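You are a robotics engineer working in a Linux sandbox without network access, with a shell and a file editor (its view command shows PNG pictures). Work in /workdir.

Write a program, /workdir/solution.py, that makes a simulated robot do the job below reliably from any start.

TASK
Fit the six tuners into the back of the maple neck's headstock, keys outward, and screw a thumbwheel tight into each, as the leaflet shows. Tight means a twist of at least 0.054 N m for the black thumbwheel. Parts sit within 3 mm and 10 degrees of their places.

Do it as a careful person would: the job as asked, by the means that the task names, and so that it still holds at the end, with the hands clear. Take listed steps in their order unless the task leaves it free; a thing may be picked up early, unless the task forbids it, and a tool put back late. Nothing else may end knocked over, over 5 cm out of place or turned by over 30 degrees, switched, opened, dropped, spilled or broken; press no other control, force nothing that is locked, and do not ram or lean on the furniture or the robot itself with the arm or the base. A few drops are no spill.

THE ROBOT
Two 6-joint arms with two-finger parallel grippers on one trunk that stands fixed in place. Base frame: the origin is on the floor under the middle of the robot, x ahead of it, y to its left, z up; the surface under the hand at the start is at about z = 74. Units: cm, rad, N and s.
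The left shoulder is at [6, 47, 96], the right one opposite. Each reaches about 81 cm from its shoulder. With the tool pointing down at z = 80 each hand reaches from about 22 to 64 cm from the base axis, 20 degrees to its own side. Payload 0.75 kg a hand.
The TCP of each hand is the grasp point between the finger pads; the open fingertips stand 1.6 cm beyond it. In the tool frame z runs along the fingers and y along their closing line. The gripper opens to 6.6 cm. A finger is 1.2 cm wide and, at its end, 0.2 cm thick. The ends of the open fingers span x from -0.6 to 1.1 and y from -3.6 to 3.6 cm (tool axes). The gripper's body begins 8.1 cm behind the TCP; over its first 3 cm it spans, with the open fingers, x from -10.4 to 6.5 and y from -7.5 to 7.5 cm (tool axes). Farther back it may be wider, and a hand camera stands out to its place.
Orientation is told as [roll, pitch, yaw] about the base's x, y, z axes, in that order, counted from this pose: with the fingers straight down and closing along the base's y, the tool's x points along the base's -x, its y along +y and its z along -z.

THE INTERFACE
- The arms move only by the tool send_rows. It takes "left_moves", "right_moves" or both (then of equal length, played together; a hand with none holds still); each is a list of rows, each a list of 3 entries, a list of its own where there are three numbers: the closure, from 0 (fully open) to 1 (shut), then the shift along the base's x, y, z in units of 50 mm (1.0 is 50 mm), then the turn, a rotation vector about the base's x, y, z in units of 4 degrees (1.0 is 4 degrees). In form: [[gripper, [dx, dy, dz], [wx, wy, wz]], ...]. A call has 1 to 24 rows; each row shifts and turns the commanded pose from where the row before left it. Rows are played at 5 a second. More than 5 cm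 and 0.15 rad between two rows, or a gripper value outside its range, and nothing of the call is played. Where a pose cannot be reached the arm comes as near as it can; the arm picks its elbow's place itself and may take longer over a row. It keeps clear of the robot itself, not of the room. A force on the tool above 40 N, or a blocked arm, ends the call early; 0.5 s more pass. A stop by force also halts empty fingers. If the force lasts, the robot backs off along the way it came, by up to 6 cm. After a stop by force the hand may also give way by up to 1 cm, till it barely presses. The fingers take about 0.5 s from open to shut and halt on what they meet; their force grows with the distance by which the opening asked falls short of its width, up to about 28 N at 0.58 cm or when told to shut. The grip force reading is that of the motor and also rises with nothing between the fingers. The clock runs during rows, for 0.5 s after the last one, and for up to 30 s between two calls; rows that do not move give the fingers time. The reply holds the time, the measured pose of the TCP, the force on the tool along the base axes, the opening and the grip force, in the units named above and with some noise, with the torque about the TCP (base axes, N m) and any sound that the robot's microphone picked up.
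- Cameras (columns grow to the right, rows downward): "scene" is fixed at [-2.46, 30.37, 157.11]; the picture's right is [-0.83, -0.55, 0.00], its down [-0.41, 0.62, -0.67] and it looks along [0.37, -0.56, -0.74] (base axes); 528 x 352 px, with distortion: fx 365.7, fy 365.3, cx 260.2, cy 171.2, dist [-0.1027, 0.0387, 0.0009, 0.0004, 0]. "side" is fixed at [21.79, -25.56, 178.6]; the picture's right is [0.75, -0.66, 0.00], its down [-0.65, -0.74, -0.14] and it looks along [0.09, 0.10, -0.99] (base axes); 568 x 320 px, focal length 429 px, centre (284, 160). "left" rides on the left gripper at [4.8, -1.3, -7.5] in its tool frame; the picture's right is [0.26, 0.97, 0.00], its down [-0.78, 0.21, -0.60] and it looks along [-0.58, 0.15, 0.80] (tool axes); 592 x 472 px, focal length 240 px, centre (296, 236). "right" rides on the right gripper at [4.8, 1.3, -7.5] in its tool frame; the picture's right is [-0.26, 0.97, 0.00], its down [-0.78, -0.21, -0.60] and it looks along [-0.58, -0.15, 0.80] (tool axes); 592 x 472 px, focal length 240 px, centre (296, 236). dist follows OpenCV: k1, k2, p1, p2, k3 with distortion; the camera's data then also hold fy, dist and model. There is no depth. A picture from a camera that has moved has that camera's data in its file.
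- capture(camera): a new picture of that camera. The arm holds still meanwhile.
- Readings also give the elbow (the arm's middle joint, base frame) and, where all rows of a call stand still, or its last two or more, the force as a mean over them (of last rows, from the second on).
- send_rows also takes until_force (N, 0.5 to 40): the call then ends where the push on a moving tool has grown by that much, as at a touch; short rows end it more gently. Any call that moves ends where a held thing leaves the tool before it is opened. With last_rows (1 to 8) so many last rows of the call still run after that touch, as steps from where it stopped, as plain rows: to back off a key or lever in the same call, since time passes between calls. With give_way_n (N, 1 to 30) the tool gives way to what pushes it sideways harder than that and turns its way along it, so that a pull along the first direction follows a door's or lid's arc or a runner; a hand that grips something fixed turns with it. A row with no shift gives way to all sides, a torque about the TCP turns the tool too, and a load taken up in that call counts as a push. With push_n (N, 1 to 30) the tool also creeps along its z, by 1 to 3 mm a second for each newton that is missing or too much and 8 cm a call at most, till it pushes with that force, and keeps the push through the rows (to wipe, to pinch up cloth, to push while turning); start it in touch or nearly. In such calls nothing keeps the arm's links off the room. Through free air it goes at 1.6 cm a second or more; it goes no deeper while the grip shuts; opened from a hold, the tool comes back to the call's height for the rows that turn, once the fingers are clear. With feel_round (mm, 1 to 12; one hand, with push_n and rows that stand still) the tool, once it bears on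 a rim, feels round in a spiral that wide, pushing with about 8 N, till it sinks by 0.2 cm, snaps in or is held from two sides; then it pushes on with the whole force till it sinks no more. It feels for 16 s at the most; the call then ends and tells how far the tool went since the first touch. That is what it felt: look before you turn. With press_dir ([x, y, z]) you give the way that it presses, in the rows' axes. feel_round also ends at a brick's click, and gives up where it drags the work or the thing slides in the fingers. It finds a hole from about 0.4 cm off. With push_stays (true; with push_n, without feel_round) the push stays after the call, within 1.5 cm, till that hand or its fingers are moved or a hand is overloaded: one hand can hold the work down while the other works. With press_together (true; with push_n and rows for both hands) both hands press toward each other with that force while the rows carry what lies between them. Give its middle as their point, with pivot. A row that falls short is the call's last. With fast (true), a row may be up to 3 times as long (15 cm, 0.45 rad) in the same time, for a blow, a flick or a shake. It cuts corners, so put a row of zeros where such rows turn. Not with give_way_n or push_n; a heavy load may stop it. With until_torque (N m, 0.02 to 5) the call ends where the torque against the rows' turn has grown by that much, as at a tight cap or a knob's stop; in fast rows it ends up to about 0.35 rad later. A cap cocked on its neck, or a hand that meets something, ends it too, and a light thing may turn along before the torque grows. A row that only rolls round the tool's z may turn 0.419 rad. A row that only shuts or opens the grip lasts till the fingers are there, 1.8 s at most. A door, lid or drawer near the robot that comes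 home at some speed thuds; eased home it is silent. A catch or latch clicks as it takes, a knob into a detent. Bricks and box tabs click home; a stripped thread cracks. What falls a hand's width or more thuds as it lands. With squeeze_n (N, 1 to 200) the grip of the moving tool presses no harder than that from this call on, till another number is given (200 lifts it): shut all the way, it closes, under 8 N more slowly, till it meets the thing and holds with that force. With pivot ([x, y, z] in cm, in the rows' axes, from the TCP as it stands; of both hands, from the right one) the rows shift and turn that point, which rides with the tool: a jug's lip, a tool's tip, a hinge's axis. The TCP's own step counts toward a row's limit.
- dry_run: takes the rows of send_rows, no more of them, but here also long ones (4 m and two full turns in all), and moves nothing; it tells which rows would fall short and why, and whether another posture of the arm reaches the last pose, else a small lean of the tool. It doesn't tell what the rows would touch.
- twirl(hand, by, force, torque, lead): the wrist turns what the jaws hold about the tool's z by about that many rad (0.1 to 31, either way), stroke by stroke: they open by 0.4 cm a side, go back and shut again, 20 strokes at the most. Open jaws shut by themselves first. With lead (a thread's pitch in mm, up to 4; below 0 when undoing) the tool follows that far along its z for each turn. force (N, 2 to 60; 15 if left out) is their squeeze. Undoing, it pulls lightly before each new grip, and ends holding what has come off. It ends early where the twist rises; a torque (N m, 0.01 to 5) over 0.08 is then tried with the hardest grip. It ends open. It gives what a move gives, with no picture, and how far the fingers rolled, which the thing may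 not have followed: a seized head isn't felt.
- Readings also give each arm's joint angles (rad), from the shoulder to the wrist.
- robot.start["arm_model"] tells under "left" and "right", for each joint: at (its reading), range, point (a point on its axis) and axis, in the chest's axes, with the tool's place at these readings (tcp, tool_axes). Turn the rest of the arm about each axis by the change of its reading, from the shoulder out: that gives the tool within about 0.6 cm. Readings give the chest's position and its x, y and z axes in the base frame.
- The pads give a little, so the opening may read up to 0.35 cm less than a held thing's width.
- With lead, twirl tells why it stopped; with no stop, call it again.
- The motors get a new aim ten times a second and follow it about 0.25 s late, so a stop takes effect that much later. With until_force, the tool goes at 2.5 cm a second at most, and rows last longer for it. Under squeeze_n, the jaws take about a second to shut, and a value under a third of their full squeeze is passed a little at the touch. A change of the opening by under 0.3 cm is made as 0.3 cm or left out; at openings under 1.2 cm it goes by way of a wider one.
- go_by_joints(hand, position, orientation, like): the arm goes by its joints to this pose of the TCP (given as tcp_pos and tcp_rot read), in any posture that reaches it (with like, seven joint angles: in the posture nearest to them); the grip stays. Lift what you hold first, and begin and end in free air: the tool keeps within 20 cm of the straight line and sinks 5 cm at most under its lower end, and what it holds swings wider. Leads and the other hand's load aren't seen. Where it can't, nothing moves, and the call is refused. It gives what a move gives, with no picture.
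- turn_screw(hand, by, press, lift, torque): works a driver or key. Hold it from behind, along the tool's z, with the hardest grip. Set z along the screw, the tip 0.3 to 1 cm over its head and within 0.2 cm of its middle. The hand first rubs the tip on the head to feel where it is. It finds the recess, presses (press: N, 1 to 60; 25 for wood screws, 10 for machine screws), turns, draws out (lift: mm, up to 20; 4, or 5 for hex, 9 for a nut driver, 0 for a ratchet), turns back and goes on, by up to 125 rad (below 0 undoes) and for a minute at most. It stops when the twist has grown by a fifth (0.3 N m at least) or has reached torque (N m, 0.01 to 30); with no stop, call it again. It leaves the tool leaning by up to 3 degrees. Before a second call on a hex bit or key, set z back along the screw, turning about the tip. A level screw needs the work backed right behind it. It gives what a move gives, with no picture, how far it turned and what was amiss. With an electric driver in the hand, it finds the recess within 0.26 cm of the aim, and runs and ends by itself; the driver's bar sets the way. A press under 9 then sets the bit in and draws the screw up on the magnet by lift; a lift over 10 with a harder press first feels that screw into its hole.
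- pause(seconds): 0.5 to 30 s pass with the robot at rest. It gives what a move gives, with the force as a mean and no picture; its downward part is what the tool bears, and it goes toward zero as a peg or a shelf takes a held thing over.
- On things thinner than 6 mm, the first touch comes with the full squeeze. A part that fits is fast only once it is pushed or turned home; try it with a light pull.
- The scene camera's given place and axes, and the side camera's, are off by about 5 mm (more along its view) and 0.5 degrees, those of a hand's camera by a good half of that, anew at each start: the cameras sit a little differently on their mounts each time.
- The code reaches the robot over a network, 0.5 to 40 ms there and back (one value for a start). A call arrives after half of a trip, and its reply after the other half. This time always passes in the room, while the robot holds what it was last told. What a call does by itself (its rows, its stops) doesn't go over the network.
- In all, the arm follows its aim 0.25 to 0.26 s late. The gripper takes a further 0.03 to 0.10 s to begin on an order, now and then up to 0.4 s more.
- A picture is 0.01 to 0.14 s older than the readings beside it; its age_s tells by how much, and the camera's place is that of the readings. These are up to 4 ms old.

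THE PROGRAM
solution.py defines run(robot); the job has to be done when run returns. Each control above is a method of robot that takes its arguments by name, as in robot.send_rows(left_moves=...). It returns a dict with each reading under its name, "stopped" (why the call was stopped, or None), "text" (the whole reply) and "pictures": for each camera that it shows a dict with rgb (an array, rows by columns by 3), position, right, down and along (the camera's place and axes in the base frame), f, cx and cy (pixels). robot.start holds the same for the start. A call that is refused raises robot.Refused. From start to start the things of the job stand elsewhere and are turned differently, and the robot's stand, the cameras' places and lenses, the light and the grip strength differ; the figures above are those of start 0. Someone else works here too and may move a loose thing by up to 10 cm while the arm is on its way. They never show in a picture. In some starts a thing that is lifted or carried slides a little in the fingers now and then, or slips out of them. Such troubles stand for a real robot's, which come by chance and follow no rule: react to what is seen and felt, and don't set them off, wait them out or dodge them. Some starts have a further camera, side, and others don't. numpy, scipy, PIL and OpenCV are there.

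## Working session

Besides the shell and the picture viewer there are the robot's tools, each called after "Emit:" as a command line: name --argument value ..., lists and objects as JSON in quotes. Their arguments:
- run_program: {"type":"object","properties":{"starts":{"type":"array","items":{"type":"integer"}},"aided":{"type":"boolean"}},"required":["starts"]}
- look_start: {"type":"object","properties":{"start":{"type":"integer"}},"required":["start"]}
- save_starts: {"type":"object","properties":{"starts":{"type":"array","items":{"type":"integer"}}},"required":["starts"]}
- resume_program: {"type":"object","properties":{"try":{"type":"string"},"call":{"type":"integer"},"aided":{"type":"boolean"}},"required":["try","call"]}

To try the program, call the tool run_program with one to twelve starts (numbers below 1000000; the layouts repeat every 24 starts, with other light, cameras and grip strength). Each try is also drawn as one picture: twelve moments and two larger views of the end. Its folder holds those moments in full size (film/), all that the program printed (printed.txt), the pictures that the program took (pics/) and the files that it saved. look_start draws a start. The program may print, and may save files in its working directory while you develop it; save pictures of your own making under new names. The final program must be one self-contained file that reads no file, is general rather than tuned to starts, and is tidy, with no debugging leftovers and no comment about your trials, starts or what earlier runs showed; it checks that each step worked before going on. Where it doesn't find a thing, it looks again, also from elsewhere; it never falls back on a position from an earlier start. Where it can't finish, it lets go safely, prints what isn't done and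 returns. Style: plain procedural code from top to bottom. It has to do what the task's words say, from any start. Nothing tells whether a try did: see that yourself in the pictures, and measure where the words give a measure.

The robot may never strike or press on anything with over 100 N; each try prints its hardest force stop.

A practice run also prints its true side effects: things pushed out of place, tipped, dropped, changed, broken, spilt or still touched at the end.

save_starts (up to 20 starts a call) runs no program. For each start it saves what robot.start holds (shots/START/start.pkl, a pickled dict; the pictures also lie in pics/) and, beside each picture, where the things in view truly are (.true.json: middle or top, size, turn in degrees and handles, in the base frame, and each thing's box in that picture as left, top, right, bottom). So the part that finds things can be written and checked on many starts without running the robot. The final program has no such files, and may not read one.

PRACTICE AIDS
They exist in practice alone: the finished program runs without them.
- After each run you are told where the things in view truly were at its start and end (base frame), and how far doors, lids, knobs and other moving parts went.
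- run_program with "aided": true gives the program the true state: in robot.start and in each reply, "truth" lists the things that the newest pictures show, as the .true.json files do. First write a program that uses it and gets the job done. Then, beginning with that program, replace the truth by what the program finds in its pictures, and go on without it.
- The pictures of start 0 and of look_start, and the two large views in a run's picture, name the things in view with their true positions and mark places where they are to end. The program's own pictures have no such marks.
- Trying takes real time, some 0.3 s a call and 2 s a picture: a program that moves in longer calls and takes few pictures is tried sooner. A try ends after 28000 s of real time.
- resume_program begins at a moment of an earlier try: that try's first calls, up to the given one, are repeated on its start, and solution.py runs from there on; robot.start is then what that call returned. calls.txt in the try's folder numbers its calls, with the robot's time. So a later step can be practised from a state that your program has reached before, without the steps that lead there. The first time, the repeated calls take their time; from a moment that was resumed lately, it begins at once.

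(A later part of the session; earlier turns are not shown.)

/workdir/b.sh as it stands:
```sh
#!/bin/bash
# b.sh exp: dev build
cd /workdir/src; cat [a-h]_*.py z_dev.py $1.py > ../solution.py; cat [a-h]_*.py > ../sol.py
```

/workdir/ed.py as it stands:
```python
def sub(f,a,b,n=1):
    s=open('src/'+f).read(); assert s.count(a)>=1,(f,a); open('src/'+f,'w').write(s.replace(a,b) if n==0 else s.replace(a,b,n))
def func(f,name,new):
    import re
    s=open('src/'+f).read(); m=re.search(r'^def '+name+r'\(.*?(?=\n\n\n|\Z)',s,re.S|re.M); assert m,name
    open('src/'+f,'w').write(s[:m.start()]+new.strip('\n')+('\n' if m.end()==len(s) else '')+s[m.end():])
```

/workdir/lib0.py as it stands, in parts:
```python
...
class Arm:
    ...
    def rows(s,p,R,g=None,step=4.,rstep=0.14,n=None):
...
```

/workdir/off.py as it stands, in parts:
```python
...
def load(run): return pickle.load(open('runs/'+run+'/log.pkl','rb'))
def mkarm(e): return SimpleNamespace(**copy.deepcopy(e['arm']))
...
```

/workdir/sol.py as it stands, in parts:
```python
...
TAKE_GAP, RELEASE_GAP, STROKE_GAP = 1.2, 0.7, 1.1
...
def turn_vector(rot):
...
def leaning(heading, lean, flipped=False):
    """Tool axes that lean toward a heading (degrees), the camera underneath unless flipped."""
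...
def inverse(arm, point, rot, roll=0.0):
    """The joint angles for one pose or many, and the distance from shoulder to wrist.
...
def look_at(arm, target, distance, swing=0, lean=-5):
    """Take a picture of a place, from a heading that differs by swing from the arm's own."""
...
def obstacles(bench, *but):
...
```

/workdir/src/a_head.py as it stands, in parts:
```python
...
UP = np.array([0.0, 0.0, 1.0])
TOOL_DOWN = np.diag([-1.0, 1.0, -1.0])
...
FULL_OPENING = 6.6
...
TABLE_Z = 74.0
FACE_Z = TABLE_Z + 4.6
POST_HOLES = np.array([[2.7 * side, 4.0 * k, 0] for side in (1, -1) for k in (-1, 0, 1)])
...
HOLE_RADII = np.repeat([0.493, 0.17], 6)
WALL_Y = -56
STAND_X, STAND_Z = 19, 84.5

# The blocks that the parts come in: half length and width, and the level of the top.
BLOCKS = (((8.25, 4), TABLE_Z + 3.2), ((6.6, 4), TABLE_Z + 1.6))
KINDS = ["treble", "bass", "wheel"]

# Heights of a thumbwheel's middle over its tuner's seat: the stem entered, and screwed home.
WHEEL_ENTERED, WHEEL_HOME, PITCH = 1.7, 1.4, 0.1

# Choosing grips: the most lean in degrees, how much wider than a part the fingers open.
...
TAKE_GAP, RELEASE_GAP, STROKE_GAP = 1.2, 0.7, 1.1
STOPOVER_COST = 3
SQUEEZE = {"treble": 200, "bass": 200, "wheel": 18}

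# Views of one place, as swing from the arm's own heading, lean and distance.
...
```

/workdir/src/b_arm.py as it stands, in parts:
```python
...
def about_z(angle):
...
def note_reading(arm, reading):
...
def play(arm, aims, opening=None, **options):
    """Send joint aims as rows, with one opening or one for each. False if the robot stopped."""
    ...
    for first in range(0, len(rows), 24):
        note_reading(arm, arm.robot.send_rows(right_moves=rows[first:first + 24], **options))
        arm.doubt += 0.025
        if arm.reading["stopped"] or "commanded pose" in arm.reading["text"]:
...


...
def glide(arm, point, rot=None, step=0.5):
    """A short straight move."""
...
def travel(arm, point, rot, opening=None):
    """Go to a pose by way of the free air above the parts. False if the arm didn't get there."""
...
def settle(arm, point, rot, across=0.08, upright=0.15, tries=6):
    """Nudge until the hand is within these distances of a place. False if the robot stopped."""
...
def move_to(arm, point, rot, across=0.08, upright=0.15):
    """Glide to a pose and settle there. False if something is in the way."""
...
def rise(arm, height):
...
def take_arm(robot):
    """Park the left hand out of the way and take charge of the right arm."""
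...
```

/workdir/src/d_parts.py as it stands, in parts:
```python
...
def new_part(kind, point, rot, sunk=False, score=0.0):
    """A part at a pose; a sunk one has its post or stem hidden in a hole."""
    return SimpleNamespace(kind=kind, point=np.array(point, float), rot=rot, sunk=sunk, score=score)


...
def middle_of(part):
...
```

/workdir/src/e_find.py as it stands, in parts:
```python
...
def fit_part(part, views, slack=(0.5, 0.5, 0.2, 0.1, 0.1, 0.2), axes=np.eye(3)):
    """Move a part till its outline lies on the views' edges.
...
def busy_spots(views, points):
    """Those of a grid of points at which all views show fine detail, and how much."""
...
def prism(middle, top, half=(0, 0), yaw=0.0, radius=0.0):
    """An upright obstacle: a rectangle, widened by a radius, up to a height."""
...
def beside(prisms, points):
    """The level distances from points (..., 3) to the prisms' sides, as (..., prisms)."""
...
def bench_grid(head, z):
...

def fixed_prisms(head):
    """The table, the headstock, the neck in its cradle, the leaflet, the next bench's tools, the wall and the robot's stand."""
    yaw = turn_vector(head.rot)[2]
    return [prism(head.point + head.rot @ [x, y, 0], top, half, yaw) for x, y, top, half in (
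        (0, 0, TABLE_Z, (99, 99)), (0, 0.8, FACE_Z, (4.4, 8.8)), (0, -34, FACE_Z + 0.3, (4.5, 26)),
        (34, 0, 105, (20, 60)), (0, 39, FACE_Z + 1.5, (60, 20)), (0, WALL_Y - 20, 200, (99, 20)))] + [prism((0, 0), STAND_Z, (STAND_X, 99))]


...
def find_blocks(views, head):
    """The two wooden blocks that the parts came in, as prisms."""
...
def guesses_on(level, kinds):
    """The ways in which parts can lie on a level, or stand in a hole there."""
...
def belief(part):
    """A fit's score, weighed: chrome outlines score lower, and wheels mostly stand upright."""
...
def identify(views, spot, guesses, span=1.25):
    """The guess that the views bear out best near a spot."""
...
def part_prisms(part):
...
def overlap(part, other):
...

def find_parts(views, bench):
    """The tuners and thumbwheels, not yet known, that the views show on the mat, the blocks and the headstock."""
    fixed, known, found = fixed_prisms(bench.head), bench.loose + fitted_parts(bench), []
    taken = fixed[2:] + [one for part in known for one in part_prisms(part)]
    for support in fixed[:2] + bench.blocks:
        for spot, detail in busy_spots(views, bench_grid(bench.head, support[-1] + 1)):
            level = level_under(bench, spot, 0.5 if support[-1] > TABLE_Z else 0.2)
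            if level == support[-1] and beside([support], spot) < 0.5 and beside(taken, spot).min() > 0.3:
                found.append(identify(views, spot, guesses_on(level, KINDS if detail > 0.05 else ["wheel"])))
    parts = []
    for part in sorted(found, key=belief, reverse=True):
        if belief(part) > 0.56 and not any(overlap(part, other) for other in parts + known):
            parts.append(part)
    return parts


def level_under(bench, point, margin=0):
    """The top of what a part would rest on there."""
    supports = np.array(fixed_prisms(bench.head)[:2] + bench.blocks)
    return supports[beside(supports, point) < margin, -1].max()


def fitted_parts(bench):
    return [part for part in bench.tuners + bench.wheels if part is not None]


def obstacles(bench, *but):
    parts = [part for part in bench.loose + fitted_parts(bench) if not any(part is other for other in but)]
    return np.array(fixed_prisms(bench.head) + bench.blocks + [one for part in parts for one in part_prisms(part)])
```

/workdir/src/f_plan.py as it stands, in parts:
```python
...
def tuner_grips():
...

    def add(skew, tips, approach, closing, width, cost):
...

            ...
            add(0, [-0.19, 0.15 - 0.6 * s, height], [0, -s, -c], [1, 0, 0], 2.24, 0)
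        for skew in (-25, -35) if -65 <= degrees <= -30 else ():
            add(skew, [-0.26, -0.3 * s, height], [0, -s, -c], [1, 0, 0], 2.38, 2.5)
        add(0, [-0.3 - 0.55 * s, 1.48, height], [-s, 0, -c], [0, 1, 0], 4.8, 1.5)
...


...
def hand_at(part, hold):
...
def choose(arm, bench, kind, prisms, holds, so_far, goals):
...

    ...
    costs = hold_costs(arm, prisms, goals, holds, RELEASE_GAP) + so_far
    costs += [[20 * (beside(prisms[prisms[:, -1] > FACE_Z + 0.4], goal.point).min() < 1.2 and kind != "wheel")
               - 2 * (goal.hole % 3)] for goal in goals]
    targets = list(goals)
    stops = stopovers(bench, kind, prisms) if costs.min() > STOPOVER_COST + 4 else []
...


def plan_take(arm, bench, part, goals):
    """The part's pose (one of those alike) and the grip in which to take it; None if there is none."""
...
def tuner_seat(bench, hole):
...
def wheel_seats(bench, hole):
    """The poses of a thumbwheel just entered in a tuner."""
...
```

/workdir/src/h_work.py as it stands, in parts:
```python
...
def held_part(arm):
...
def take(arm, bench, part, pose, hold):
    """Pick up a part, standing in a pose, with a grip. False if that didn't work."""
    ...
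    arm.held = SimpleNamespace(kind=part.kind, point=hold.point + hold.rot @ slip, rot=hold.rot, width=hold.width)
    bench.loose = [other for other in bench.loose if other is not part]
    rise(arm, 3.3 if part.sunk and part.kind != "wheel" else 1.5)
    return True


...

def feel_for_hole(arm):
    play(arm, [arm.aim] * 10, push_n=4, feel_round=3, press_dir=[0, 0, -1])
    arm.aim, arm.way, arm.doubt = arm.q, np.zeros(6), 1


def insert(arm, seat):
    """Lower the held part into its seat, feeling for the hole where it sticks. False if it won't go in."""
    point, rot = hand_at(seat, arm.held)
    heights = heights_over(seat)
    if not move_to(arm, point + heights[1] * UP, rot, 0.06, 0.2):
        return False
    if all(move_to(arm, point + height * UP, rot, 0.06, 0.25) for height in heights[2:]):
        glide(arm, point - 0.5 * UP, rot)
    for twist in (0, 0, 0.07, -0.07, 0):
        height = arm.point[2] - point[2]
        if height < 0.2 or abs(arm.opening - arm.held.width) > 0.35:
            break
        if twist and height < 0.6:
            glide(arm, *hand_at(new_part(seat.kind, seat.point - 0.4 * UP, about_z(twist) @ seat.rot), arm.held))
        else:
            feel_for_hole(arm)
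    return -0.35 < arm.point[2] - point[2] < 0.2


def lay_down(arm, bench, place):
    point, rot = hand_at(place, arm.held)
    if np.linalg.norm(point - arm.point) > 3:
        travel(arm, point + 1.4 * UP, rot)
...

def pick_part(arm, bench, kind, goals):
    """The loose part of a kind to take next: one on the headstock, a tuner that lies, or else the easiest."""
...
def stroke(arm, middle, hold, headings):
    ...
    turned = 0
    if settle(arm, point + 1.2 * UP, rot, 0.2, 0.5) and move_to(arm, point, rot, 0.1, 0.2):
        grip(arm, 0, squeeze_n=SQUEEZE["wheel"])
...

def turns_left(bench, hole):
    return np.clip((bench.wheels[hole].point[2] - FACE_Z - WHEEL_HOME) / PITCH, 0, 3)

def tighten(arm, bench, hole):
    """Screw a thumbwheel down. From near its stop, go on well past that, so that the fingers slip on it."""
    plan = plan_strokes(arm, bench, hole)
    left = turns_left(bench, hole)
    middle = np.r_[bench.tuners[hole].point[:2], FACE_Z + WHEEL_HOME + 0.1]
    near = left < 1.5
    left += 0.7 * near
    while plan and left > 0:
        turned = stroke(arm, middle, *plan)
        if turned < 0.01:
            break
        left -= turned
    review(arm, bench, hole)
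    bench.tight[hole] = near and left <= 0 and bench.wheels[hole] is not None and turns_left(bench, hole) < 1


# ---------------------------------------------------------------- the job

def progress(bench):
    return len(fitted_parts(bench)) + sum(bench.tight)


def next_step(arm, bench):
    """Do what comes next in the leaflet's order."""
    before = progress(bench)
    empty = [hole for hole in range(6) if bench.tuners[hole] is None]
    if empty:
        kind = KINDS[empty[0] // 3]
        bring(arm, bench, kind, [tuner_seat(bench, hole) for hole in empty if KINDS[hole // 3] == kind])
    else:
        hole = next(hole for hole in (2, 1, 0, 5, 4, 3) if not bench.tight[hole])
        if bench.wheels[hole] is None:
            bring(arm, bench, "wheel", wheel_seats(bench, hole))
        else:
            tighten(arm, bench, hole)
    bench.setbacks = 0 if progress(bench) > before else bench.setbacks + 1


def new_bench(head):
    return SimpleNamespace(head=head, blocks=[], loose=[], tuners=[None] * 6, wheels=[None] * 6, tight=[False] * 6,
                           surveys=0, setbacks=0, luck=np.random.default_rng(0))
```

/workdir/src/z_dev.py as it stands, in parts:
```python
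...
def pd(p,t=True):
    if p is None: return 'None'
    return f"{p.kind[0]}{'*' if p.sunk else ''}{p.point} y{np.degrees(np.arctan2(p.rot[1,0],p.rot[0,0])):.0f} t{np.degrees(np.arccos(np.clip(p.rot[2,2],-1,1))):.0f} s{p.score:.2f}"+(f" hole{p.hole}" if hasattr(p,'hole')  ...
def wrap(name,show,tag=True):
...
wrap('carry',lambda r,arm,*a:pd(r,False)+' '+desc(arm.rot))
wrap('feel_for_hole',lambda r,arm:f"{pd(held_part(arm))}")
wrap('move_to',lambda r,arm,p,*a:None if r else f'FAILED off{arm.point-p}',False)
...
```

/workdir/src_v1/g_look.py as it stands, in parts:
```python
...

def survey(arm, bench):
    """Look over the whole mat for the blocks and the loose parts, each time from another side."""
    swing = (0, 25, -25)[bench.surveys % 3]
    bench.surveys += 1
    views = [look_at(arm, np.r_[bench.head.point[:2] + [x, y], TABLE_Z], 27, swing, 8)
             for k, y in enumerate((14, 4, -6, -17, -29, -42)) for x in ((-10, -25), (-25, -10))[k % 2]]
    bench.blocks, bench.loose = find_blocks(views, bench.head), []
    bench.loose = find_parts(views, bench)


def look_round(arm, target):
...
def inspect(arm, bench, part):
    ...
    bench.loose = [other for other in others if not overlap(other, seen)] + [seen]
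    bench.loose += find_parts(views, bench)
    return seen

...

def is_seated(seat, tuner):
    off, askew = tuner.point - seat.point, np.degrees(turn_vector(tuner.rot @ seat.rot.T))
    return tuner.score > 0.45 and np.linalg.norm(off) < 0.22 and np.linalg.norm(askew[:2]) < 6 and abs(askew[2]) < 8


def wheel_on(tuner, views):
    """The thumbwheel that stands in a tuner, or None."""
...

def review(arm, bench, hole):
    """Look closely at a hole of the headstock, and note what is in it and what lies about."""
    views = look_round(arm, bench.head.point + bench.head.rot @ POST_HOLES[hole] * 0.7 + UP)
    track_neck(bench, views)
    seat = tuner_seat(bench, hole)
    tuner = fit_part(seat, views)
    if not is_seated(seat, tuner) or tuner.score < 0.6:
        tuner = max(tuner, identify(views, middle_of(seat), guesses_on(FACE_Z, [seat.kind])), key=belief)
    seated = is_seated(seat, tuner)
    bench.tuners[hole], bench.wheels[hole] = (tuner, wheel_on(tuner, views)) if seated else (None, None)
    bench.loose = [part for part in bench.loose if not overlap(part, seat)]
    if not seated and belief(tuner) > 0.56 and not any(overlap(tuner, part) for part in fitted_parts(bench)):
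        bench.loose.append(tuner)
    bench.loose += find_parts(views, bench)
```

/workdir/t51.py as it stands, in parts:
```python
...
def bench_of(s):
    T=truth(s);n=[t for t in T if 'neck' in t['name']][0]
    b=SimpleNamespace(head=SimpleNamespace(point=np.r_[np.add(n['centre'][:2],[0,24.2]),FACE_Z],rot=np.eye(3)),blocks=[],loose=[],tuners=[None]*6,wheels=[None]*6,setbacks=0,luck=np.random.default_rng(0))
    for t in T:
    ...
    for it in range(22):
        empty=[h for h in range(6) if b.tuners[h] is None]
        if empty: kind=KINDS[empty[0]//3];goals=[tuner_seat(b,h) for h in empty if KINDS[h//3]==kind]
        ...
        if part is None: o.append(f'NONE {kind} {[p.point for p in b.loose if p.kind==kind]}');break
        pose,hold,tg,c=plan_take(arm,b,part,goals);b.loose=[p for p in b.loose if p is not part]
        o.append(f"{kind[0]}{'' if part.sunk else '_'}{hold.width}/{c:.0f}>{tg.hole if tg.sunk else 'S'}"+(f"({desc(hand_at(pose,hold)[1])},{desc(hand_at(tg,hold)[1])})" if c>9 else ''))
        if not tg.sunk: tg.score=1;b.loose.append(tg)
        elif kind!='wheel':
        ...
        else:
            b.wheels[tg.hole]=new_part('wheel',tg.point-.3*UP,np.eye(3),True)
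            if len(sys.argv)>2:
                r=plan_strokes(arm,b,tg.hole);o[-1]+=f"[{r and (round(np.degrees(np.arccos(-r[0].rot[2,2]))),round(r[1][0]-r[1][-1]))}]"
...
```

View /workdir/v/a.png

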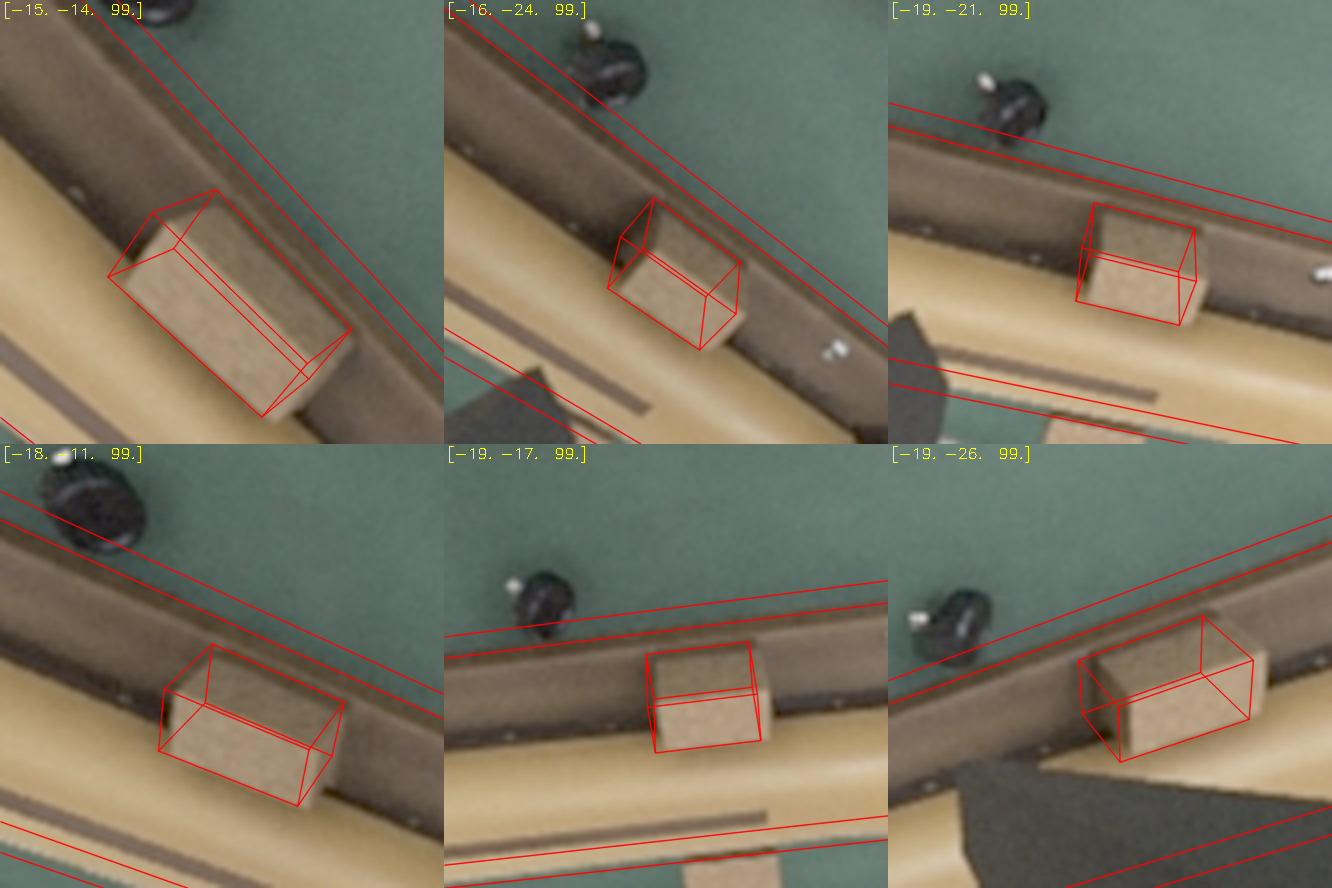

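```bash
cd /workdir; cp -r src src_v2; cat > p1.py <<'E'
from ed import *
func('e_find.py','fixed_prisms','''
def fixed_prisms(head):
    """What stands fixed round the headstock, and the robot's stand."""
    yaw = turn_vector(head.rot)[2]
    return [prism(head.point + head.rot @ [x, y, 0], top, half, yaw)
            for (x, y), half, top in FIXTURES] + [prism((0, 0), STAND_Z, (STAND_X, 99))]
''')
sub('a_head.py','''WALL_Y = -56
''','''WALL_Y = -56
# Boxes in the same frame, as middle, half size and the level of the top: the table, the headstock,
# the neck, its cradle's board and two pairs of cheeks, the leaflet, the next bench's tools and the wall.
FIXTURES = (((0, 0), (99, 99), TABLE_Z), ((0, 0.8), (4.4, 8.8), FACE_Z), ((0, -33), (2.7, 25), FACE_Z + 0.3),
            ((0, -24), (4.4, 33), TABLE_Z + 1), ((0, -16.7), (4, 1.8), TABLE_Z + 3.8),
            ((0, -53), (4.5, 3), TABLE_Z + 3.8), ((34, 0), (20, 60), 105), ((0, 39), (60, 20), FACE_Z + 1.5),
            ((0, WALL_Y - 20), (99, 20), 200))
''')
sub('f_plan.py','''        for skew in (-25, -35) if -65 <= degrees <= -30 else ():
            add(skew, [-0.26, -0.3 * s, height], [0, -s, -c], [1, 0, 0], 2.38, 2.5)''','''        for skew in (-20, -27, -35) if -65 <= degrees <= -30 else ():
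            add(skew, [-0.26, 0.3 - 0.6 * s, height], [0, -s, -c], [1, 0, 0], 2.38, 4)''')
E
python3 p1.py; grep -n "taken" src/e_find.py; ./b.sh x3; python3 t51.py "[2,7,14,9,0]" s; cat t53.py
```

```text
243:    taken = fixed[2:] + [one for part in known for one in part_prisms(part)]
247:            if level == support[-1] and beside([support], spot) < 0.5 and beside(taken, spot).min() > 0.3:
2 4s t2.24/9>0 t2.38/15>1(h30l50,h20l50) NONE treble [array([37.4, -0.2, 75.4])]
7 2s t2.24/9>0 t2.38/17>1(h25l55,h20l55) NONE treble [array([51.4, -6.4, 77.2])]
14 10s t2.24/3>1 t_0.5/14>S(h75l0,h174l0) t_1.85/9>2 NONE treble [array([43.7,  1.2, 75.4])]
9 3s t2.24/3>1 t2.24/4>2 t2.24/4>0 b2.24/1>5 b2.24/2>4 b2.24/4>3 w_1.8/-1>2[(45, 80)] w_1.8/1>1[(40, 85)] w_1.8/2>0[(30, 95)] w_1.8/-1>5[(40, 100)] w_1.8/1>4[(30, 110)] w_1.8/2>3[(15, 120)]
0 14s t2.24/3>1 t2.24/4>2 t_0.5/15>S(h58l10,h72l10) t_4.8/9>0 b2.24/1>5 b2.24/2>4 b_0.68/16>S(h23l29,h81l29) b_4.8/8>3 w_1.8/-1>2[(45, 80)] w_1.8/1>1[(40, 85)] w_1.8/2>0[(30, 95)] w_1.8/-1>5[(40, 100)] w_1.8/1>4[(30, 110)] w_1.8/2>3[(15, 120)]
from t51 import *
arm=mkarm(load('023_start4')[0]);arm.joint_error=np.zeros(6)
np.set_printoptions(precision=2)
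def det(part,hold,gap,P):
    p,R=hand_at(part,hold);H=p+(HAND_POINTS+((hold.width+gap)/2*HAND_SIDES)[:,None]*[0,1,0])@R.T
    ab=H[:,2:]-P[:,-1];sd=beside(P,H);g=np.hypot(np.maximum(sd,0),np.maximum(ab,0))+np.minimum(np.maximum(sd,ab),0)-(0.1+.035*np.linalg.norm(HAND_POINTS,axis=1))[:,None]
    i,j=np.unravel_index(g.argmin(),g.shape);r=min(room(arm,p,R),room(arm,p+6*UP,R))
    return min(r,1)+3*min(g.min(),.2),f"w{hold.width} {desc(R)} s{R[2,1]:.2f} room{r:.2f} gap{g.min():.2f} pt{HAND_POINTS[i].round(1)} pr{P[j][[0,1,6]].round(1)}"
def best(part,P,gap,n=4,G=None):
    o=sorted(((*det(part,g,gap,P),g) for g in G or GRIPS[part.kind] if hand_at(part,g)[1][2,2]<-.3),key=lambda x:-x[0])[:n]
    for x in o: print('    ',x[1])
    return [x[2] for x in o]
if __name__=='__main__':
  b=bench_of(14);p=[p for p in b.loose if p.kind=='treble' and p.point[1]>0][0];print(14,p.point);best(p,obstacles(b,p),TAKE_GAP,7)
  for s in (2,7):
    b=bench_of(s);b.head.point[1]-=2
    for h in (2,5):
        print(s,h);G=best(tuner_seat(b,h),obstacles(b),RELEASE_GAP,3)
        for p in b.loose:
            if p.kind==KINDS[h//3] and p.sunk: print('  take',p.point);best(p,obstacles(b,p),TAKE_GAP,2,G)
```

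```bash
cd /workdir; cat > p2.py <<'E'
from ed import *
sub('a_head.py','''KINDS = ["treble", "bass", "wheel"]
''','''KINDS = ["treble", "bass", "wheel"]
COUNTS = {"treble": 3, "bass": 3, "wheel": 6}
# The leaflet's order, far side first; on each side the hole farthest from the arm comes first.
ORDER = (2, 1, 0, 5, 4, 3)
''')
sub('a_head.py','''WHEEL_ENTERED, WHEEL_HOME, PITCH = 1.7, 1.4, 0.1
''','''WHEEL_ENTERED, WHEEL_HOME = 1.7, 1.4
# Its thread is three turns long; fingers that turn on past the stop slip at over twice the twist asked for.
NEAR_STOP, PAST_STOP = 2.4, 3.7
''')
sub('a_head.py','''STOPOVER_COST = 3
''','''STOPOVER_COST = 3
MOST_SETBACKS = 14
''')
sub('b_arm.py','''        note_reading(arm, arm.robot.send_rows(right_moves=rows[first:first + 24], **options))
''','''        note_reading(arm, arm.robot.send_rows(right_moves=rows[first:first + 24], **options))
''')
func('e_find.py','find_parts','''
def find_parts(views, bench):
    """The tuners and thumbwheels, not yet known, that the views show on the mat, the blocks and the headstock."""
    fixed, known, found = fixed_prisms(bench.head), bench.loose + fitted_parts(bench), []
    taken = fixed[2:] + [one for part in known for one in part_prisms(part)]
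    kinds = [kind for kind in KINDS if still_loose(bench, kind)]
    for support in fixed[:2] + bench.blocks:
        for spot, detail in busy_spots(views, bench_grid(bench.head, support[-1] + 1)):
            level = level_under(bench, spot, 0.5 if support[-1] > TABLE_Z else 0.2)
            if kinds and level == support[-1] and beside([support], spot) < 0.5 and beside(taken, spot).min() > 0.3:
                found.append(identify(views, spot, guesses_on(level, kinds if detail > 0.05 else ["wheel"])))
    parts = []
    for part in sorted(found, key=belief, reverse=True):
        if belief(part) > 0.56 and not any(overlap(part, other) for other in parts + known):
            parts.append(part)
    return parts


def note_parts(views, bench):
    """Add what the views show to the loose parts, and forget doubtful ones beyond the number that there are."""
    parts, bench.loose = sorted(bench.loose + find_parts(views, bench), key=belief, reverse=True), []
    for kind in KINDS:
        count = still_loose(bench, kind)
        bench.loose += [part for k, part in enumerate(part for part in parts if part.kind == kind)
                        if k < count or (count and belief(part) > 0.7)]


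def still_loose(bench, kind):
    return COUNTS[kind] - sum(part.kind == kind for part in fitted_parts(bench))
''')
sub('f_plan.py','''    costs += [[20 * (beside(prisms[prisms[:, -1] > FACE_Z + 0.4], goal.point).min() < 1.2 and kind != "wheel")
               - 2 * (goal.hole % 3)] for goal in goals]
''','''    costs += [[20 * (beside(prisms[prisms[:, -1] > goal.point[2] + 0.4], goal.point).min() < 1.2 and kind != "wheel")]
              for goal in goals]
''')
sub('d_parts.py','''    return SimpleNamespace(kind=kind, point=np.array(point, float), rot=rot, sunk=sunk, score=score)''',
'''    return SimpleNamespace(kind=kind, point=np.array(point, float), rot=rot, sunk=sunk, score=score, hole=None)''')
func('g_look.py','survey','''
def survey(arm, bench):
    """Look over the mat for the blocks and the loose parts; after the first time from other sides, and past the neck."""
    swing, columns = (0, 25, -25)[bench.surveys % 3], (4, -10, -25)[bench.surveys == 0:]
    bench.surveys += 1
    views = [look_at(arm, np.r_[bench.head.point[:2] + [x, y], TABLE_Z], 27, swing, 8)
             for k, y in enumerate((14, 4, -6, -17, -29, -42)) for x in columns[::(-1) ** k]]
    bench.blocks, bench.loose = find_blocks(views, bench.head), []
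    note_parts(views, bench)
''')
sub('g_look.py','''    bench.loose += find_parts(views, bench)
    return seen''','''    note_parts(views, bench)
    return seen''')
func('g_look.py','is_seated','''
def is_seated(seat, tuner):
    off, askew = tuner.point - seat.point, np.degrees(turn_vector(tuner.rot @ seat.rot.T))
    return (tuner.score > 0.42 and np.linalg.norm(off[:2]) < 0.45 and abs(off[2]) < 0.2
            and np.linalg.norm(askew[:2]) < 6 and abs(askew[2]) < 9)
''')
func('g_look.py','review','''
def review(arm, bench, hole):
    """Look closely at a hole of the headstock, and note what is in it and what lies about."""
    views = look_round(arm, bench.head.point + bench.head.rot @ POST_HOLES[hole] * 0.7 + UP)
    track_neck(bench, views)
    seat = tuner_seat(bench, hole)
    tuner = fit_part(seat, views)
    wheel = bench.tuners[hole] and wheel_on(tuner, views)
    if wheel is None and (not is_seated(seat, tuner) or tuner.score < 0.6):
        tuner = max(tuner, identify(views, middle_of(seat), guesses_on(FACE_Z, [seat.kind])), key=belief)
    seated = wheel is not None or is_seated(seat, tuner)
    bench.tuners[hole], bench.wheels[hole] = tuner if seated else None, wheel
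    if wheel is None:
        bench.turns[hole] = 0
    bench.loose = [part for part in bench.loose if not overlap(part, seat)]
    if not seated and belief(tuner) > 0.56 and not any(overlap(tuner, part) for part in fitted_parts(bench)):
        bench.loose.append(tuner)
    note_parts(views, bench)
''')
sub('h_work.py','''    bench.loose = [other for other in bench.loose if other is not part]
    rise(arm, 3.3 if part.sunk and part.kind != "wheel" else 1.5)
    return True
''','''    height = 3.3 if part.sunk and part.kind != "wheel" else 1.5
    rise(arm, height)
    if arm.point[2] < point[2] + height - 1 and abs(arm.opening - hold.width) < 0.35:
        let_go(arm)
        return False
    bench.loose = [other for other in bench.loose if other is not part]
    if part.sunk and part.kind != "wheel" and part.rot[2, 2] > 0.995 and abs(part.point[2] - BLOCKS[0][1]) < 0.25:
        bench.berths.append(new_part(part.kind, part.point, about_z(turn_vector(part.rot)[2]), sunk=True))
    return True
''')
func('h_work.py','feel_for_hole','''
def feel_for_hole(arm):
    play(arm, [arm.aim] * 10, push_n=3, feel_round=2.5, press_dir=[0, 0, -1])
    arm.aim, arm.way, arm.doubt = arm.q, np.zeros(6), 1
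''')
func('h_work.py','insert','''
def insert(arm, seat):
    """Lower the held part into its seat, feeling for the hole. False if it hasn't so much as entered."""
    point, rot = hand_at(seat, arm.held)
    heights = heights_over(seat)
    if not move_to(arm, point + heights[1] * UP, rot, 0.06, 0.2):
        return False
    if seat.kind == "wheel":
        glide(arm, point - 0.5 * UP, rot)
    else:
        move_to(arm, point + heights[2] * UP, rot, 0.08, 0.25)
    for twist in (0, 0, 0.07, -0.07):
        off = arm.point - point
        if off[2] < 0.2 or np.linalg.norm(off[:2]) > 0.8 or abs(arm.opening - arm.held.width) > 0.2:
            break
        if twist and off[2] < 0.6:
            glide(arm, *hand_at(new_part(seat.kind, seat.point - 0.4 * UP, about_z(twist) @ seat.rot), arm.held))
        else:
            feel_for_hole(arm)
    off = arm.point - point
    return np.linalg.norm(off[:2]) < 0.7 and -0.4 < off[2] < (0.3 if seat.kind == "wheel" else 1.5)
''')
func('h_work.py','pick_part','''
def pick_part(arm, bench, goals):
    """The loose part to take toward one of the goals: one on the headstock, or else the easiest."""
    options = []
    for part in bench.loose:
        in_berth = part.sunk and goals[0].hole is None
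        plan = part.kind == goals[0].kind and not in_berth and plan_take(arm, bench, part, goals)
        if plan:
            options.append((plan[3] + 20 * (part.point[2] < FACE_Z - 0.3) + 100 * max(0.72 - belief(part), 0), part))
    return min(options, key=lambda option: option[0])[1] if options else None


def next_move(arm, bench, hole):
    """The part to take for a hole and the goals to take it toward; None if no part can be taken.

    A tuner that can't get to its hole from where it lies goes by way of a hole in its block.
    """
    if bench.tuners[hole]:
        choices = [wheel_seats(bench, hole)]
    else:
        seats = [tuner_seat(bench, other) for other in ORDER if other // 3 == hole // 3 and not bench.tuners[other]]
        choices = [seats[:1], [berth for berth in bench.berths if berth.kind == seats[0].kind], seats[1:]]
    for goals in filter(None, choices):
        part = pick_part(arm, bench, goals)
        if part:
            return part, goals
    return None
''')
func('h_work.py','bring','''
def put_in(arm, bench, goals, target):
    """Set the held part in at a target, or lay it down there, and see what has come of it."""
    for _ in range(2):
        over = carry(arm, bench, goals, target)
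        if over is None:
            arm.held = None
            if target.hole is not None and np.linalg.norm(arm.point - target.point) < 6:
                review(arm, bench, target.hole)
            return survey(arm, bench)
        target = over
        if not target.sunk:
            return lay_down(arm, bench, target)
        if insert(arm, target):
            let_go(arm)
            break
        rise(arm, max(target.point[2] + heights_over(target)[0] - held_part(arm).point[2], 0.5))
    else:
        lay_down(arm, bench, free_place(arm, bench))
    if target.hole is None:
        bench.berths = [berth for berth in bench.berths if berth is not target]
        inspect(arm, bench, target)
    else:
        review(arm, bench, target.hole)


def bring(arm, bench, hole):
    """Take the next part for a hole one step on its way."""
    known, goals = next_move(arm, bench, hole) or (None, None)
    part = known and inspect(arm, bench, known)
    if part is None:
        if known is None or belief(known) > 0.75:
            survey(arm, bench)
        return
    plan = part.kind == known.kind and plan_take(arm, bench, part, goals)
    if plan and take(arm, bench, part, *plan[:2]):
        put_in(arm, bench, goals, plan[2])
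''')
sub('h_work.py','''    if settle(arm, point + 1.2 * UP, rot, 0.2, 0.5) and move_to(arm, point, rot, 0.1, 0.2):''','''    if settle(arm, point + 1.2 * UP, rot, 0.25, 0.5) and move_to(arm, point, rot, 0.15, 0.22):''')
s=open('src/h_work.py').read();s=s[:s.index('def turns_left')]+'''def tighten(arm, bench, hole):
    """Screw a thumbwheel to near its stop or, from there, on past it; and see that it has gone down."""
    if bench.turns[hole] == 0:
        bench.entered[hole] = bench.wheels[hole].point[2]
    plan = plan_strokes(arm, bench, hole)
    middle = np.r_[bench.tuners[hole].point[:2], FACE_Z + WHEEL_HOME + 0.1]
    goal = NEAR_STOP if bench.turns[hole] < NEAR_STOP else PAST_STOP
    while plan and bench.turns[hole] < goal:
        turned = stroke(arm, middle, *plan)
        if turned < 0.01:
            break
        bench.turns[hole] += turned
    review(arm, bench, hole)
    down = max(bench.entered[hole] - 0.1, FACE_Z + WHEEL_HOME + 0.08)
    if bench.turns[hole] >= PAST_STOP and bench.wheels[hole].point[2] > down:
        bench.turns[hole] = 0


# ---------------------------------------------------------------- the job

def new_bench(head):
    """What is known of the work. Berths are the holes in the block that tuners have come out of."""
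    return SimpleNamespace(head=head, blocks=[], loose=[], berths=[], tuners=[None] * 6, wheels=[None] * 6,
                           turns=[0] * 6, entered=[0] * 6, surveys=0, setbacks=0, luck=np.random.default_rng(0))


def open_holes(bench):
    """The holes that lack a tuner, then those that lack a tight thumbwheel, in the leaflet's order."""
    return ([hole for hole in ORDER if bench.tuners[hole] is None]
            + [hole for hole in ORDER if bench.turns[hole] < PAST_STOP])


def next_step(arm, bench):
    hole = open_holes(bench)[0]
    if bench.wheels[hole]:
        tighten(arm, bench, hole)
    else:
        bring(arm, bench, hole)
    if not open_holes(bench):
        for hole in ORDER:
            review(arm, bench, hole)


def work(arm, bench):
    """Go on step by step till all is done, or many steps in a row have brought nothing."""
    best = 0
    while open_holes(bench) and bench.setbacks < MOST_SETBACKS:
        next_step(arm, bench)
        progress = len(fitted_parts(bench)) + sum(bench.turns)
        bench.setbacks = 0 if progress > best else bench.setbacks + 1
        best = max(best, progress)


def report(bench):
    for hole in ORDER:
        place = f"{('far', 'near')[hole // 3]} side, hole {hole % 3 + 1} from the nut"
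        if bench.tuners[hole] is None:
            print(f"Not done: no tuner in the {place}.")
        elif bench.turns[hole] < PAST_STOP:
            print(f"Not done: no tight thumbwheel in the {place}.")


def run(robot):
    arm = take_arm(robot)
    home = arm.point, arm.rot
    head = find_headstock(arm)
    if head is None:
        print("Not done: the headstock was not found.")
    else:
        bench = new_bench(head)
        survey(arm, bench)
        work(arm, bench)
        report(bench)
    travel(arm, *home, FULL_OPENING)
'''
open('src/h_work.py','w').write(s)
sub('z_dev.py',"(b.tuners,b.wheels,b.tight)) for h in range(6))}\"","(b.tuners,b.wheels,[t>=PAST_STOP for t in b.turns])) for h in range(6))} turns{np.round(b.turns,1)}\"")
sub('z_dev.py',"if hasattr(p,'hole') else","if p.hole is not None else")
open('src/x3.py','w').write('''MOST_SETBACKS=globals().get('MS',8)
def run(robot):
    robot=Proxy(robot)
    try:
        arm,bench=resume(robot,BLOB) if 'BLOB' in globals() else begin(robot)
        work(arm,bench)
        travel(arm,np.array([44,-38,103.]),TOOL_DOWN,FULL_OPENING)
        _print('END',mark(0,arm,bench),arm.reading['time'])
    finally: dump()
''')
s=open('t51.py').read()
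s=s.replace("setbacks=0,luck","setbacks=0,berths=[],turns=[0]*6,luck")
a=s.index("        empty=[h");b=s.index("        pose,hold,tg,c=")
s=s[:a]+'''        if not open_holes(b): break
        hole=open_holes(b)[0];kind='wheel' if b.tuners[hole] else KINDS[hole//3]
        mv=next_move(arm,b,hole)
        if mv is None: o.append(f'NONE {kind} {[p.point for p in b.loose if p.kind==kind]}');break
        part,goals=mv
        if part.sunk and kind!='wheel': b.berths.append(new_part(kind,part.point,part.rot,True))
'''+s[b:]
s=s.replace("{tg.hole if tg.sunk else 'S'}","{tg.hole if tg.hole is not None else 'B' if tg.sunk else 'S'}").replace("if not tg.sunk: tg.score=1;b.loose.append(tg)","if tg.hole is None: tg.score=1;b.loose.append(tg);b.berths=[x for x in b.berths if x is not tg]").replace("np.eye(3),True)\n            if len","np.eye(3),True);b.turns[tg.hole]=4\n            if len")
open('t51.py','w').write(s)
E
python3 p2.py; ./b.sh x3; python3 t51.py "[2,7,14,9,0]" s
```

```text
Traceback (most recent call last):
  File "/workdir/p2.py", line 278, in <module>
    sub('z_dev.py',"(b.tuners,b.wheels,b.tight)) for h in range(6))}\"","(b.tuners,b.wheels,[t>=PAST_STOP for t in b.turns])) for h in range(6))} turns{np.round(b.turns,1)}\"")
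    ~~~^^^^^^^^^^^^^^^^^^^^^^^^^^^^^^^^^^^^^^^^^^^^^^^^^^^^^^^^^^^^^^^^^^^^^^^^^^^^^^^^^^^^^^^^^^^^^^^^^^^^^^^^^^^^^^^^^^^^^^^^^^^^^^^^^^^^^^^^^^^^^^^^^^^^^^^^^^^^^^^^^^^^^^^^^
  File "/workdir/ed.py", line 2, in sub
    s=open('src/'+f).read(); assert s.count(a)>=1,(f,a); open('src/'+f,'w').write(s.replace(a,b) if n==0 else s.replace(a,b,n))
                                    ^^^^^^^^^^^^^
AssertionError: ('z_dev.py', '(b.tuners,b.wheels,b.tight)) for h in range(6))}"')
Traceback (most recent call last):
  File "/workdir/t51.py", line 34, in <module>
    part=pick_part(arm,b,kind,goals)
TypeError: pick_part() takes 3 positional arguments but 4 were given
```

```bash
cd /workdir; python3 - <<'E'
s=open('p2.py').read();s=s[s.index("sub('z_dev.py',\"if hasattr"):]
open('p3.py','w').write('''from ed import *
sub('z_dev.py',"(b.tuners,b.wheels,b.tight))) for h in range(6))}\\"","(b.tuners,b.wheels,[t>=PAST_STOP for t in b.turns]))) for h in range(6))} turns{np.round(b.turns,1)}\\"")
'''+s)
E
python3 p3.py; ./b.sh x3; python3 t51.py "[2,7,14,9,0]" s
```

```text
2 12s t2.24/9>0 t_0.68/14>S(h97l1,h9l1) t_1.85/10>B(h109l46F,h100l45) t2.38/18>1(h30l50,h20l50) NONE treble [array([54.5, -5.7, 77.2])]
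7 3s t2.24/9>0 t2.38/19>1(h25l55,h20l55) NONE treble [array([51.4, -6.4, 77.2])]
14 12s t2.24/7>2 t_0.5/15>S(h75l0,h159l0) t_1.85/10>1(h80l41F,h90l50) NONE treble [array([43.7,  1.2, 75.4])]
9 6s t2.24/7>2 t2.24/5>1 t2.24/4>0 b2.24/5>5 b2.24/4>4 b2.24/4>3 w_1.8/3>2[(45, 80)] w_1.8/3>1[(40, 85)] w_1.8/2>0[(30, 95)] w_1.8/3>5[(40, 100)] w_1.8/3>4[(30, 110)] w_1.8/2>3[(15, 120)]
0 18s t2.24/7>2 t2.24/5>1 t_0.5/15>S(h58l10,h72l10) t_4.8/9>0 b2.24/5>5 b2.24/4>4 b_0.68/16>S(h23l29,h81l29) b_4.8/8>3 w_1.8/3>2[(45, 80)] w_1.8/3>1[(40, 85)] w_1.8/2>0[(30, 95)] w_1.8/3>5[(40, 100)] w_1.8/3>4[(30, 110)] w_1.8/2>3[(15, 120)]
```

```bash
cd /workdir; cat > t63.py <<'E'
from t53 import *
b=bench_of(14);p=[p for p in b.loose if p.kind=='treble' and p.point[1]>0][0];print(14,p.point,p.rot.round(2),b.blocks[0].round(1),b.blocks[1].round(1));best(p,obstacles(b,p),TAKE_GAP,7)
for s in (2,7):
    b=bench_of(s);print(b.head.point,[x.round(1) for x in b.blocks])
    for h in (2,):
        print(s,h);G=best(tuner_seat(b,h),obstacles(b),RELEASE_GAP,5)
        for p in b.loose:
            if p.kind==KINDS[h//3] and p.sunk: print('  take',p.point,np.degrees(turn_vector(p.rot))[2]);best(p,obstacles(b,p),TAKE_GAP,3,G)
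E
python3 t63.py
```

```text
14 [43.69  1.21 75.4 ] [[ 0.1  -0.61  0.79]
 [ 0.13 -0.78 -0.62]
 [ 0.99  0.16 -0.  ]] [36.8 -5.8 -1.6  8.2  4.   0.  77.2] [ 38.3 -27.   -1.6   6.6   4.    0.   75.6]
     w0.92 h52l12 s0.20 room2.90 gap-0.44 pt[ 1.  -1.5 -2.1] pr[36.8 -5.8 77.2]
     w0.92 h52l12 s-0.20 room2.89 gap-0.62 pt[-1.3  1.3 -1.7] pr[36.8 -5.8 77.2]
     w0.5 h93l15F s0.20 room2.72 gap-0.63 pt[ 0.9 -1.3 -1.7] pr[36.8 -5.8 77.2]
     w0.92 h11l15 s0.20 room2.68 gap-0.64 pt[ 1.  -1.5 -2.1] pr[36.8 -5.8 77.2]
     w0.5 h93l15 s-0.20 room2.77 gap-0.70 pt[-1.1  1.1 -1.3] pr[36.8 -5.8 77.2]
     w0.92 h52l24 s0.40 room4.98 gap-0.74 pt[ 1.  -1.5 -2.1] pr[36.8 -5.8 77.2]
     w0.5 h52l12 s0.20 room2.88 gap-0.76 pt[ 0.9 -1.3 -1.7] pr[36.8 -5.8 77.2]
[64.3 -5.  78.6] [array([51.3, -0.5, -1.4,  8.2,  4. ,  0. , 77.2]), array([ 48.3, -27. ,  -1.6,   6.6,   4. ,   0. ,  75.6])]
2 2
     w2.38 h35l60 s0.00 room-0.39 gap0.03 pt[ 0.5 -0.4  0.4] pr[64.3 -4.2 78.6]
     w2.38 h27l60 s0.00 room-0.81 gap0.03 pt[ 0.5 -0.4  0.4] pr[64.3 -4.2 78.6]
     w2.38 h35l55 s0.00 room-1.09 gap0.03 pt[ 0.5 -0.4  0.4] pr[64.3 -4.2 78.6]
     w2.38 h35l65 s0.00 room-0.28 gap-0.38 pt[ 5.4  2.3 -8.6] pr[57.4 -4.3 78. ]
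     w2.38 h27l65 s0.00 room-0.53 gap-0.37 pt[ 5.4  0.3 -8.6] pr[57.4 -4.3 78. ]
  take [53.54 -0.35 77.2 ] -80.0
     w2.38 h37l60 s0.00 room1.44 gap-0.27 pt[ 1.4  0.  -3.6] pr[49.2 -1.  78.6]
     w2.38 h45l60 s0.00 room0.70 gap-0.27 pt[ 1.4  0.  -3.6] pr[49.2 -1.  78.6]
     w2.38 h45l65 s0.00 room2.43 gap-0.63 pt[ 1.4  0.  -3.6] pr[49.2 -1.  78.6]
  take [54.54 -5.75 77.2 ] -80.0
     w2.38 h45l65 s0.00 room3.50 gap0.03 pt[ 0.5 -0.4  0.4] pr[51.3 -0.5 77.2]
     w2.38 h37l65 s0.00 room3.46 gap0.03 pt[ 0.5 -0.4  0.4] pr[51.3 -0.5 77.2]
     w2.38 h45l60 s0.00 room1.84 gap0.03 pt[ 0.5 -0.4  0.4] pr[51.3 -0.5 77.2]
[64.3 -5.  78.6] [array([ 48.3, -27. ,  -1.6,   6.6,   4. ,   0. ,  75.6]), array([49.1, -6.4, -1.5,  8.2,  4. ,  0. , 77.2])]
7 2
     w2.38 h35l65 s0.00 room-0.28 gap0.03 pt[ 0.5 -0.4  0.4] pr[64.3 -4.2 78.6]
     w2.38 h35l60 s0.00 room-0.39 gap0.03 pt[ 0.5 -0.4  0.4] pr[64.3 -4.2 78.6]
     w2.38 h27l65 s0.00 room-0.53 gap0.03 pt[ 0.5 -0.4  0.4] pr[64.3 -4.2 78.6]
     w2.38 h27l60 s0.00 room-0.81 gap0.03 pt[ 0.5 -0.4  0.4] pr[64.3 -4.2 78.6]
     w2.38 h35l55 s0.00 room-1.09 gap0.03 pt[ 0.5 -0.4  0.4] pr[64.3 -4.2 78.6]
  take [50.89 -0.92 77.2 ] -84.99999999999999
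     w2.38 h40l55 s0.00 room0.53 gap0.02 pt[ 5.4  0.3 -8.6] pr[43.8 -6.1 78. ]
     w2.38 h32l60 s0.00 room2.96 gap-0.26 pt[ 2.7 -2.1 -5.6] pr[47.  -6.8 78.6]
     w2.38 h32l65 s0.00 room4.16 gap-0.27 pt[ 2.7 -2.1 -5.6] pr[47.  -6.8 78.6]
  take [51.39 -6.42 77.2 ] -84.99999999999999
     w2.38 h40l55 s0.00 room0.81 gap-0.01 pt[ 1.2  0.  -2.9] pr[47.  -6.8 78.6]
     w2.38 h32l60 s0.00 room3.11 gap-0.27 pt[ 1.4  0.  -3.6] pr[47.  -6.8 78.6]
     w2.38 h40l60 s0.00 room2.55 gap-0.61 pt[ 5.4  0.3 -8.6] pr[ 44.2 -11.6  78. ]
  take [ 51.79 -11.92  77.2 ] -84.99999999999999
     w2.38 h40l55 s0.00 room1.71 gap-0.03 pt[ 1.2  0.  -2.9] pr[ 47.4 -12.3  78.6]
     w2.38 h40l60 s0.00 room3.47 gap-0.27 pt[ 1.4  0.  -3.6] pr[ 47.4 -12.3  78.6]
     w2.38 h32l60 s0.00 room3.58 gap-0.27 pt[ 1.4  0.  -3.6] pr[ 47.4 -12.3  78.6]
```

```bash
cd /workdir; python3 - <<'E'
import pickle,numpy as np
s=pickle.load(open('shots/2/start.pkl','rb'));m=s['arm_model']['right']
for k in m: print(k,m[k] if k in('range','at') else '')
from off import *
mx=-9
for r in ('027_start12','027_start0','027_start4','029_start4','029_start1'):
    L=load(r);Q=np.array([np.r_[e['arm']['q'],e['arm']['aim']] for e in L if e['kind']=='go']);print(r,Q[:,[1,7]].max(0),Q[:,[2,8]].min(0))
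arm=mkarm(L[0]);arm.joint_error=np.zeros(6)
for lean in (45,50,55,60,65):
    for z in (79.4,80.6,83.4):
        q,sp=inverse(arm,np.array([67.2,-0.85,z]),leaning(35,lean));print(lean,z,q.round(2),sp.round(2))
E
```

```text
at [0.68626, 0.03875, 0.0, 1.54217, -0.00035, 1.57272, 0.68452]
range [[-3.05433, 3.05433], [-1.81514, 1.22173], [0.0, 0.0], [0.03491, 3.10669], [-3.05433, 3.05433], [-1.8326, 2.19911], [-3.05433, 3.05433]]
point 
axis 
slides 
tcp 
tool_axes 
027_start12 [1.189 1.147] [0.429 0.436]
027_start0 [1.134 1.119] [0.469 0.42 ]
027_start4 [1.133 1.113] [0.468 0.46 ]
029_start4 [1.109 1.095] [0.47  0.461]Traceback (most recent call last):
  File "<stdin>", line 7, in <module>
  File "/workdir/off.py", line 5, in load
    def load(run): return pickle.load(open('runs/'+run+'/log.pkl','rb'))
                                      ~~~~^^^^^^^^^^^^^^^^^^^^^^^^^^^^^
FileNotFoundError: [Errno 2] No such file or directory: 'runs/029_start1/log.pkl'
```

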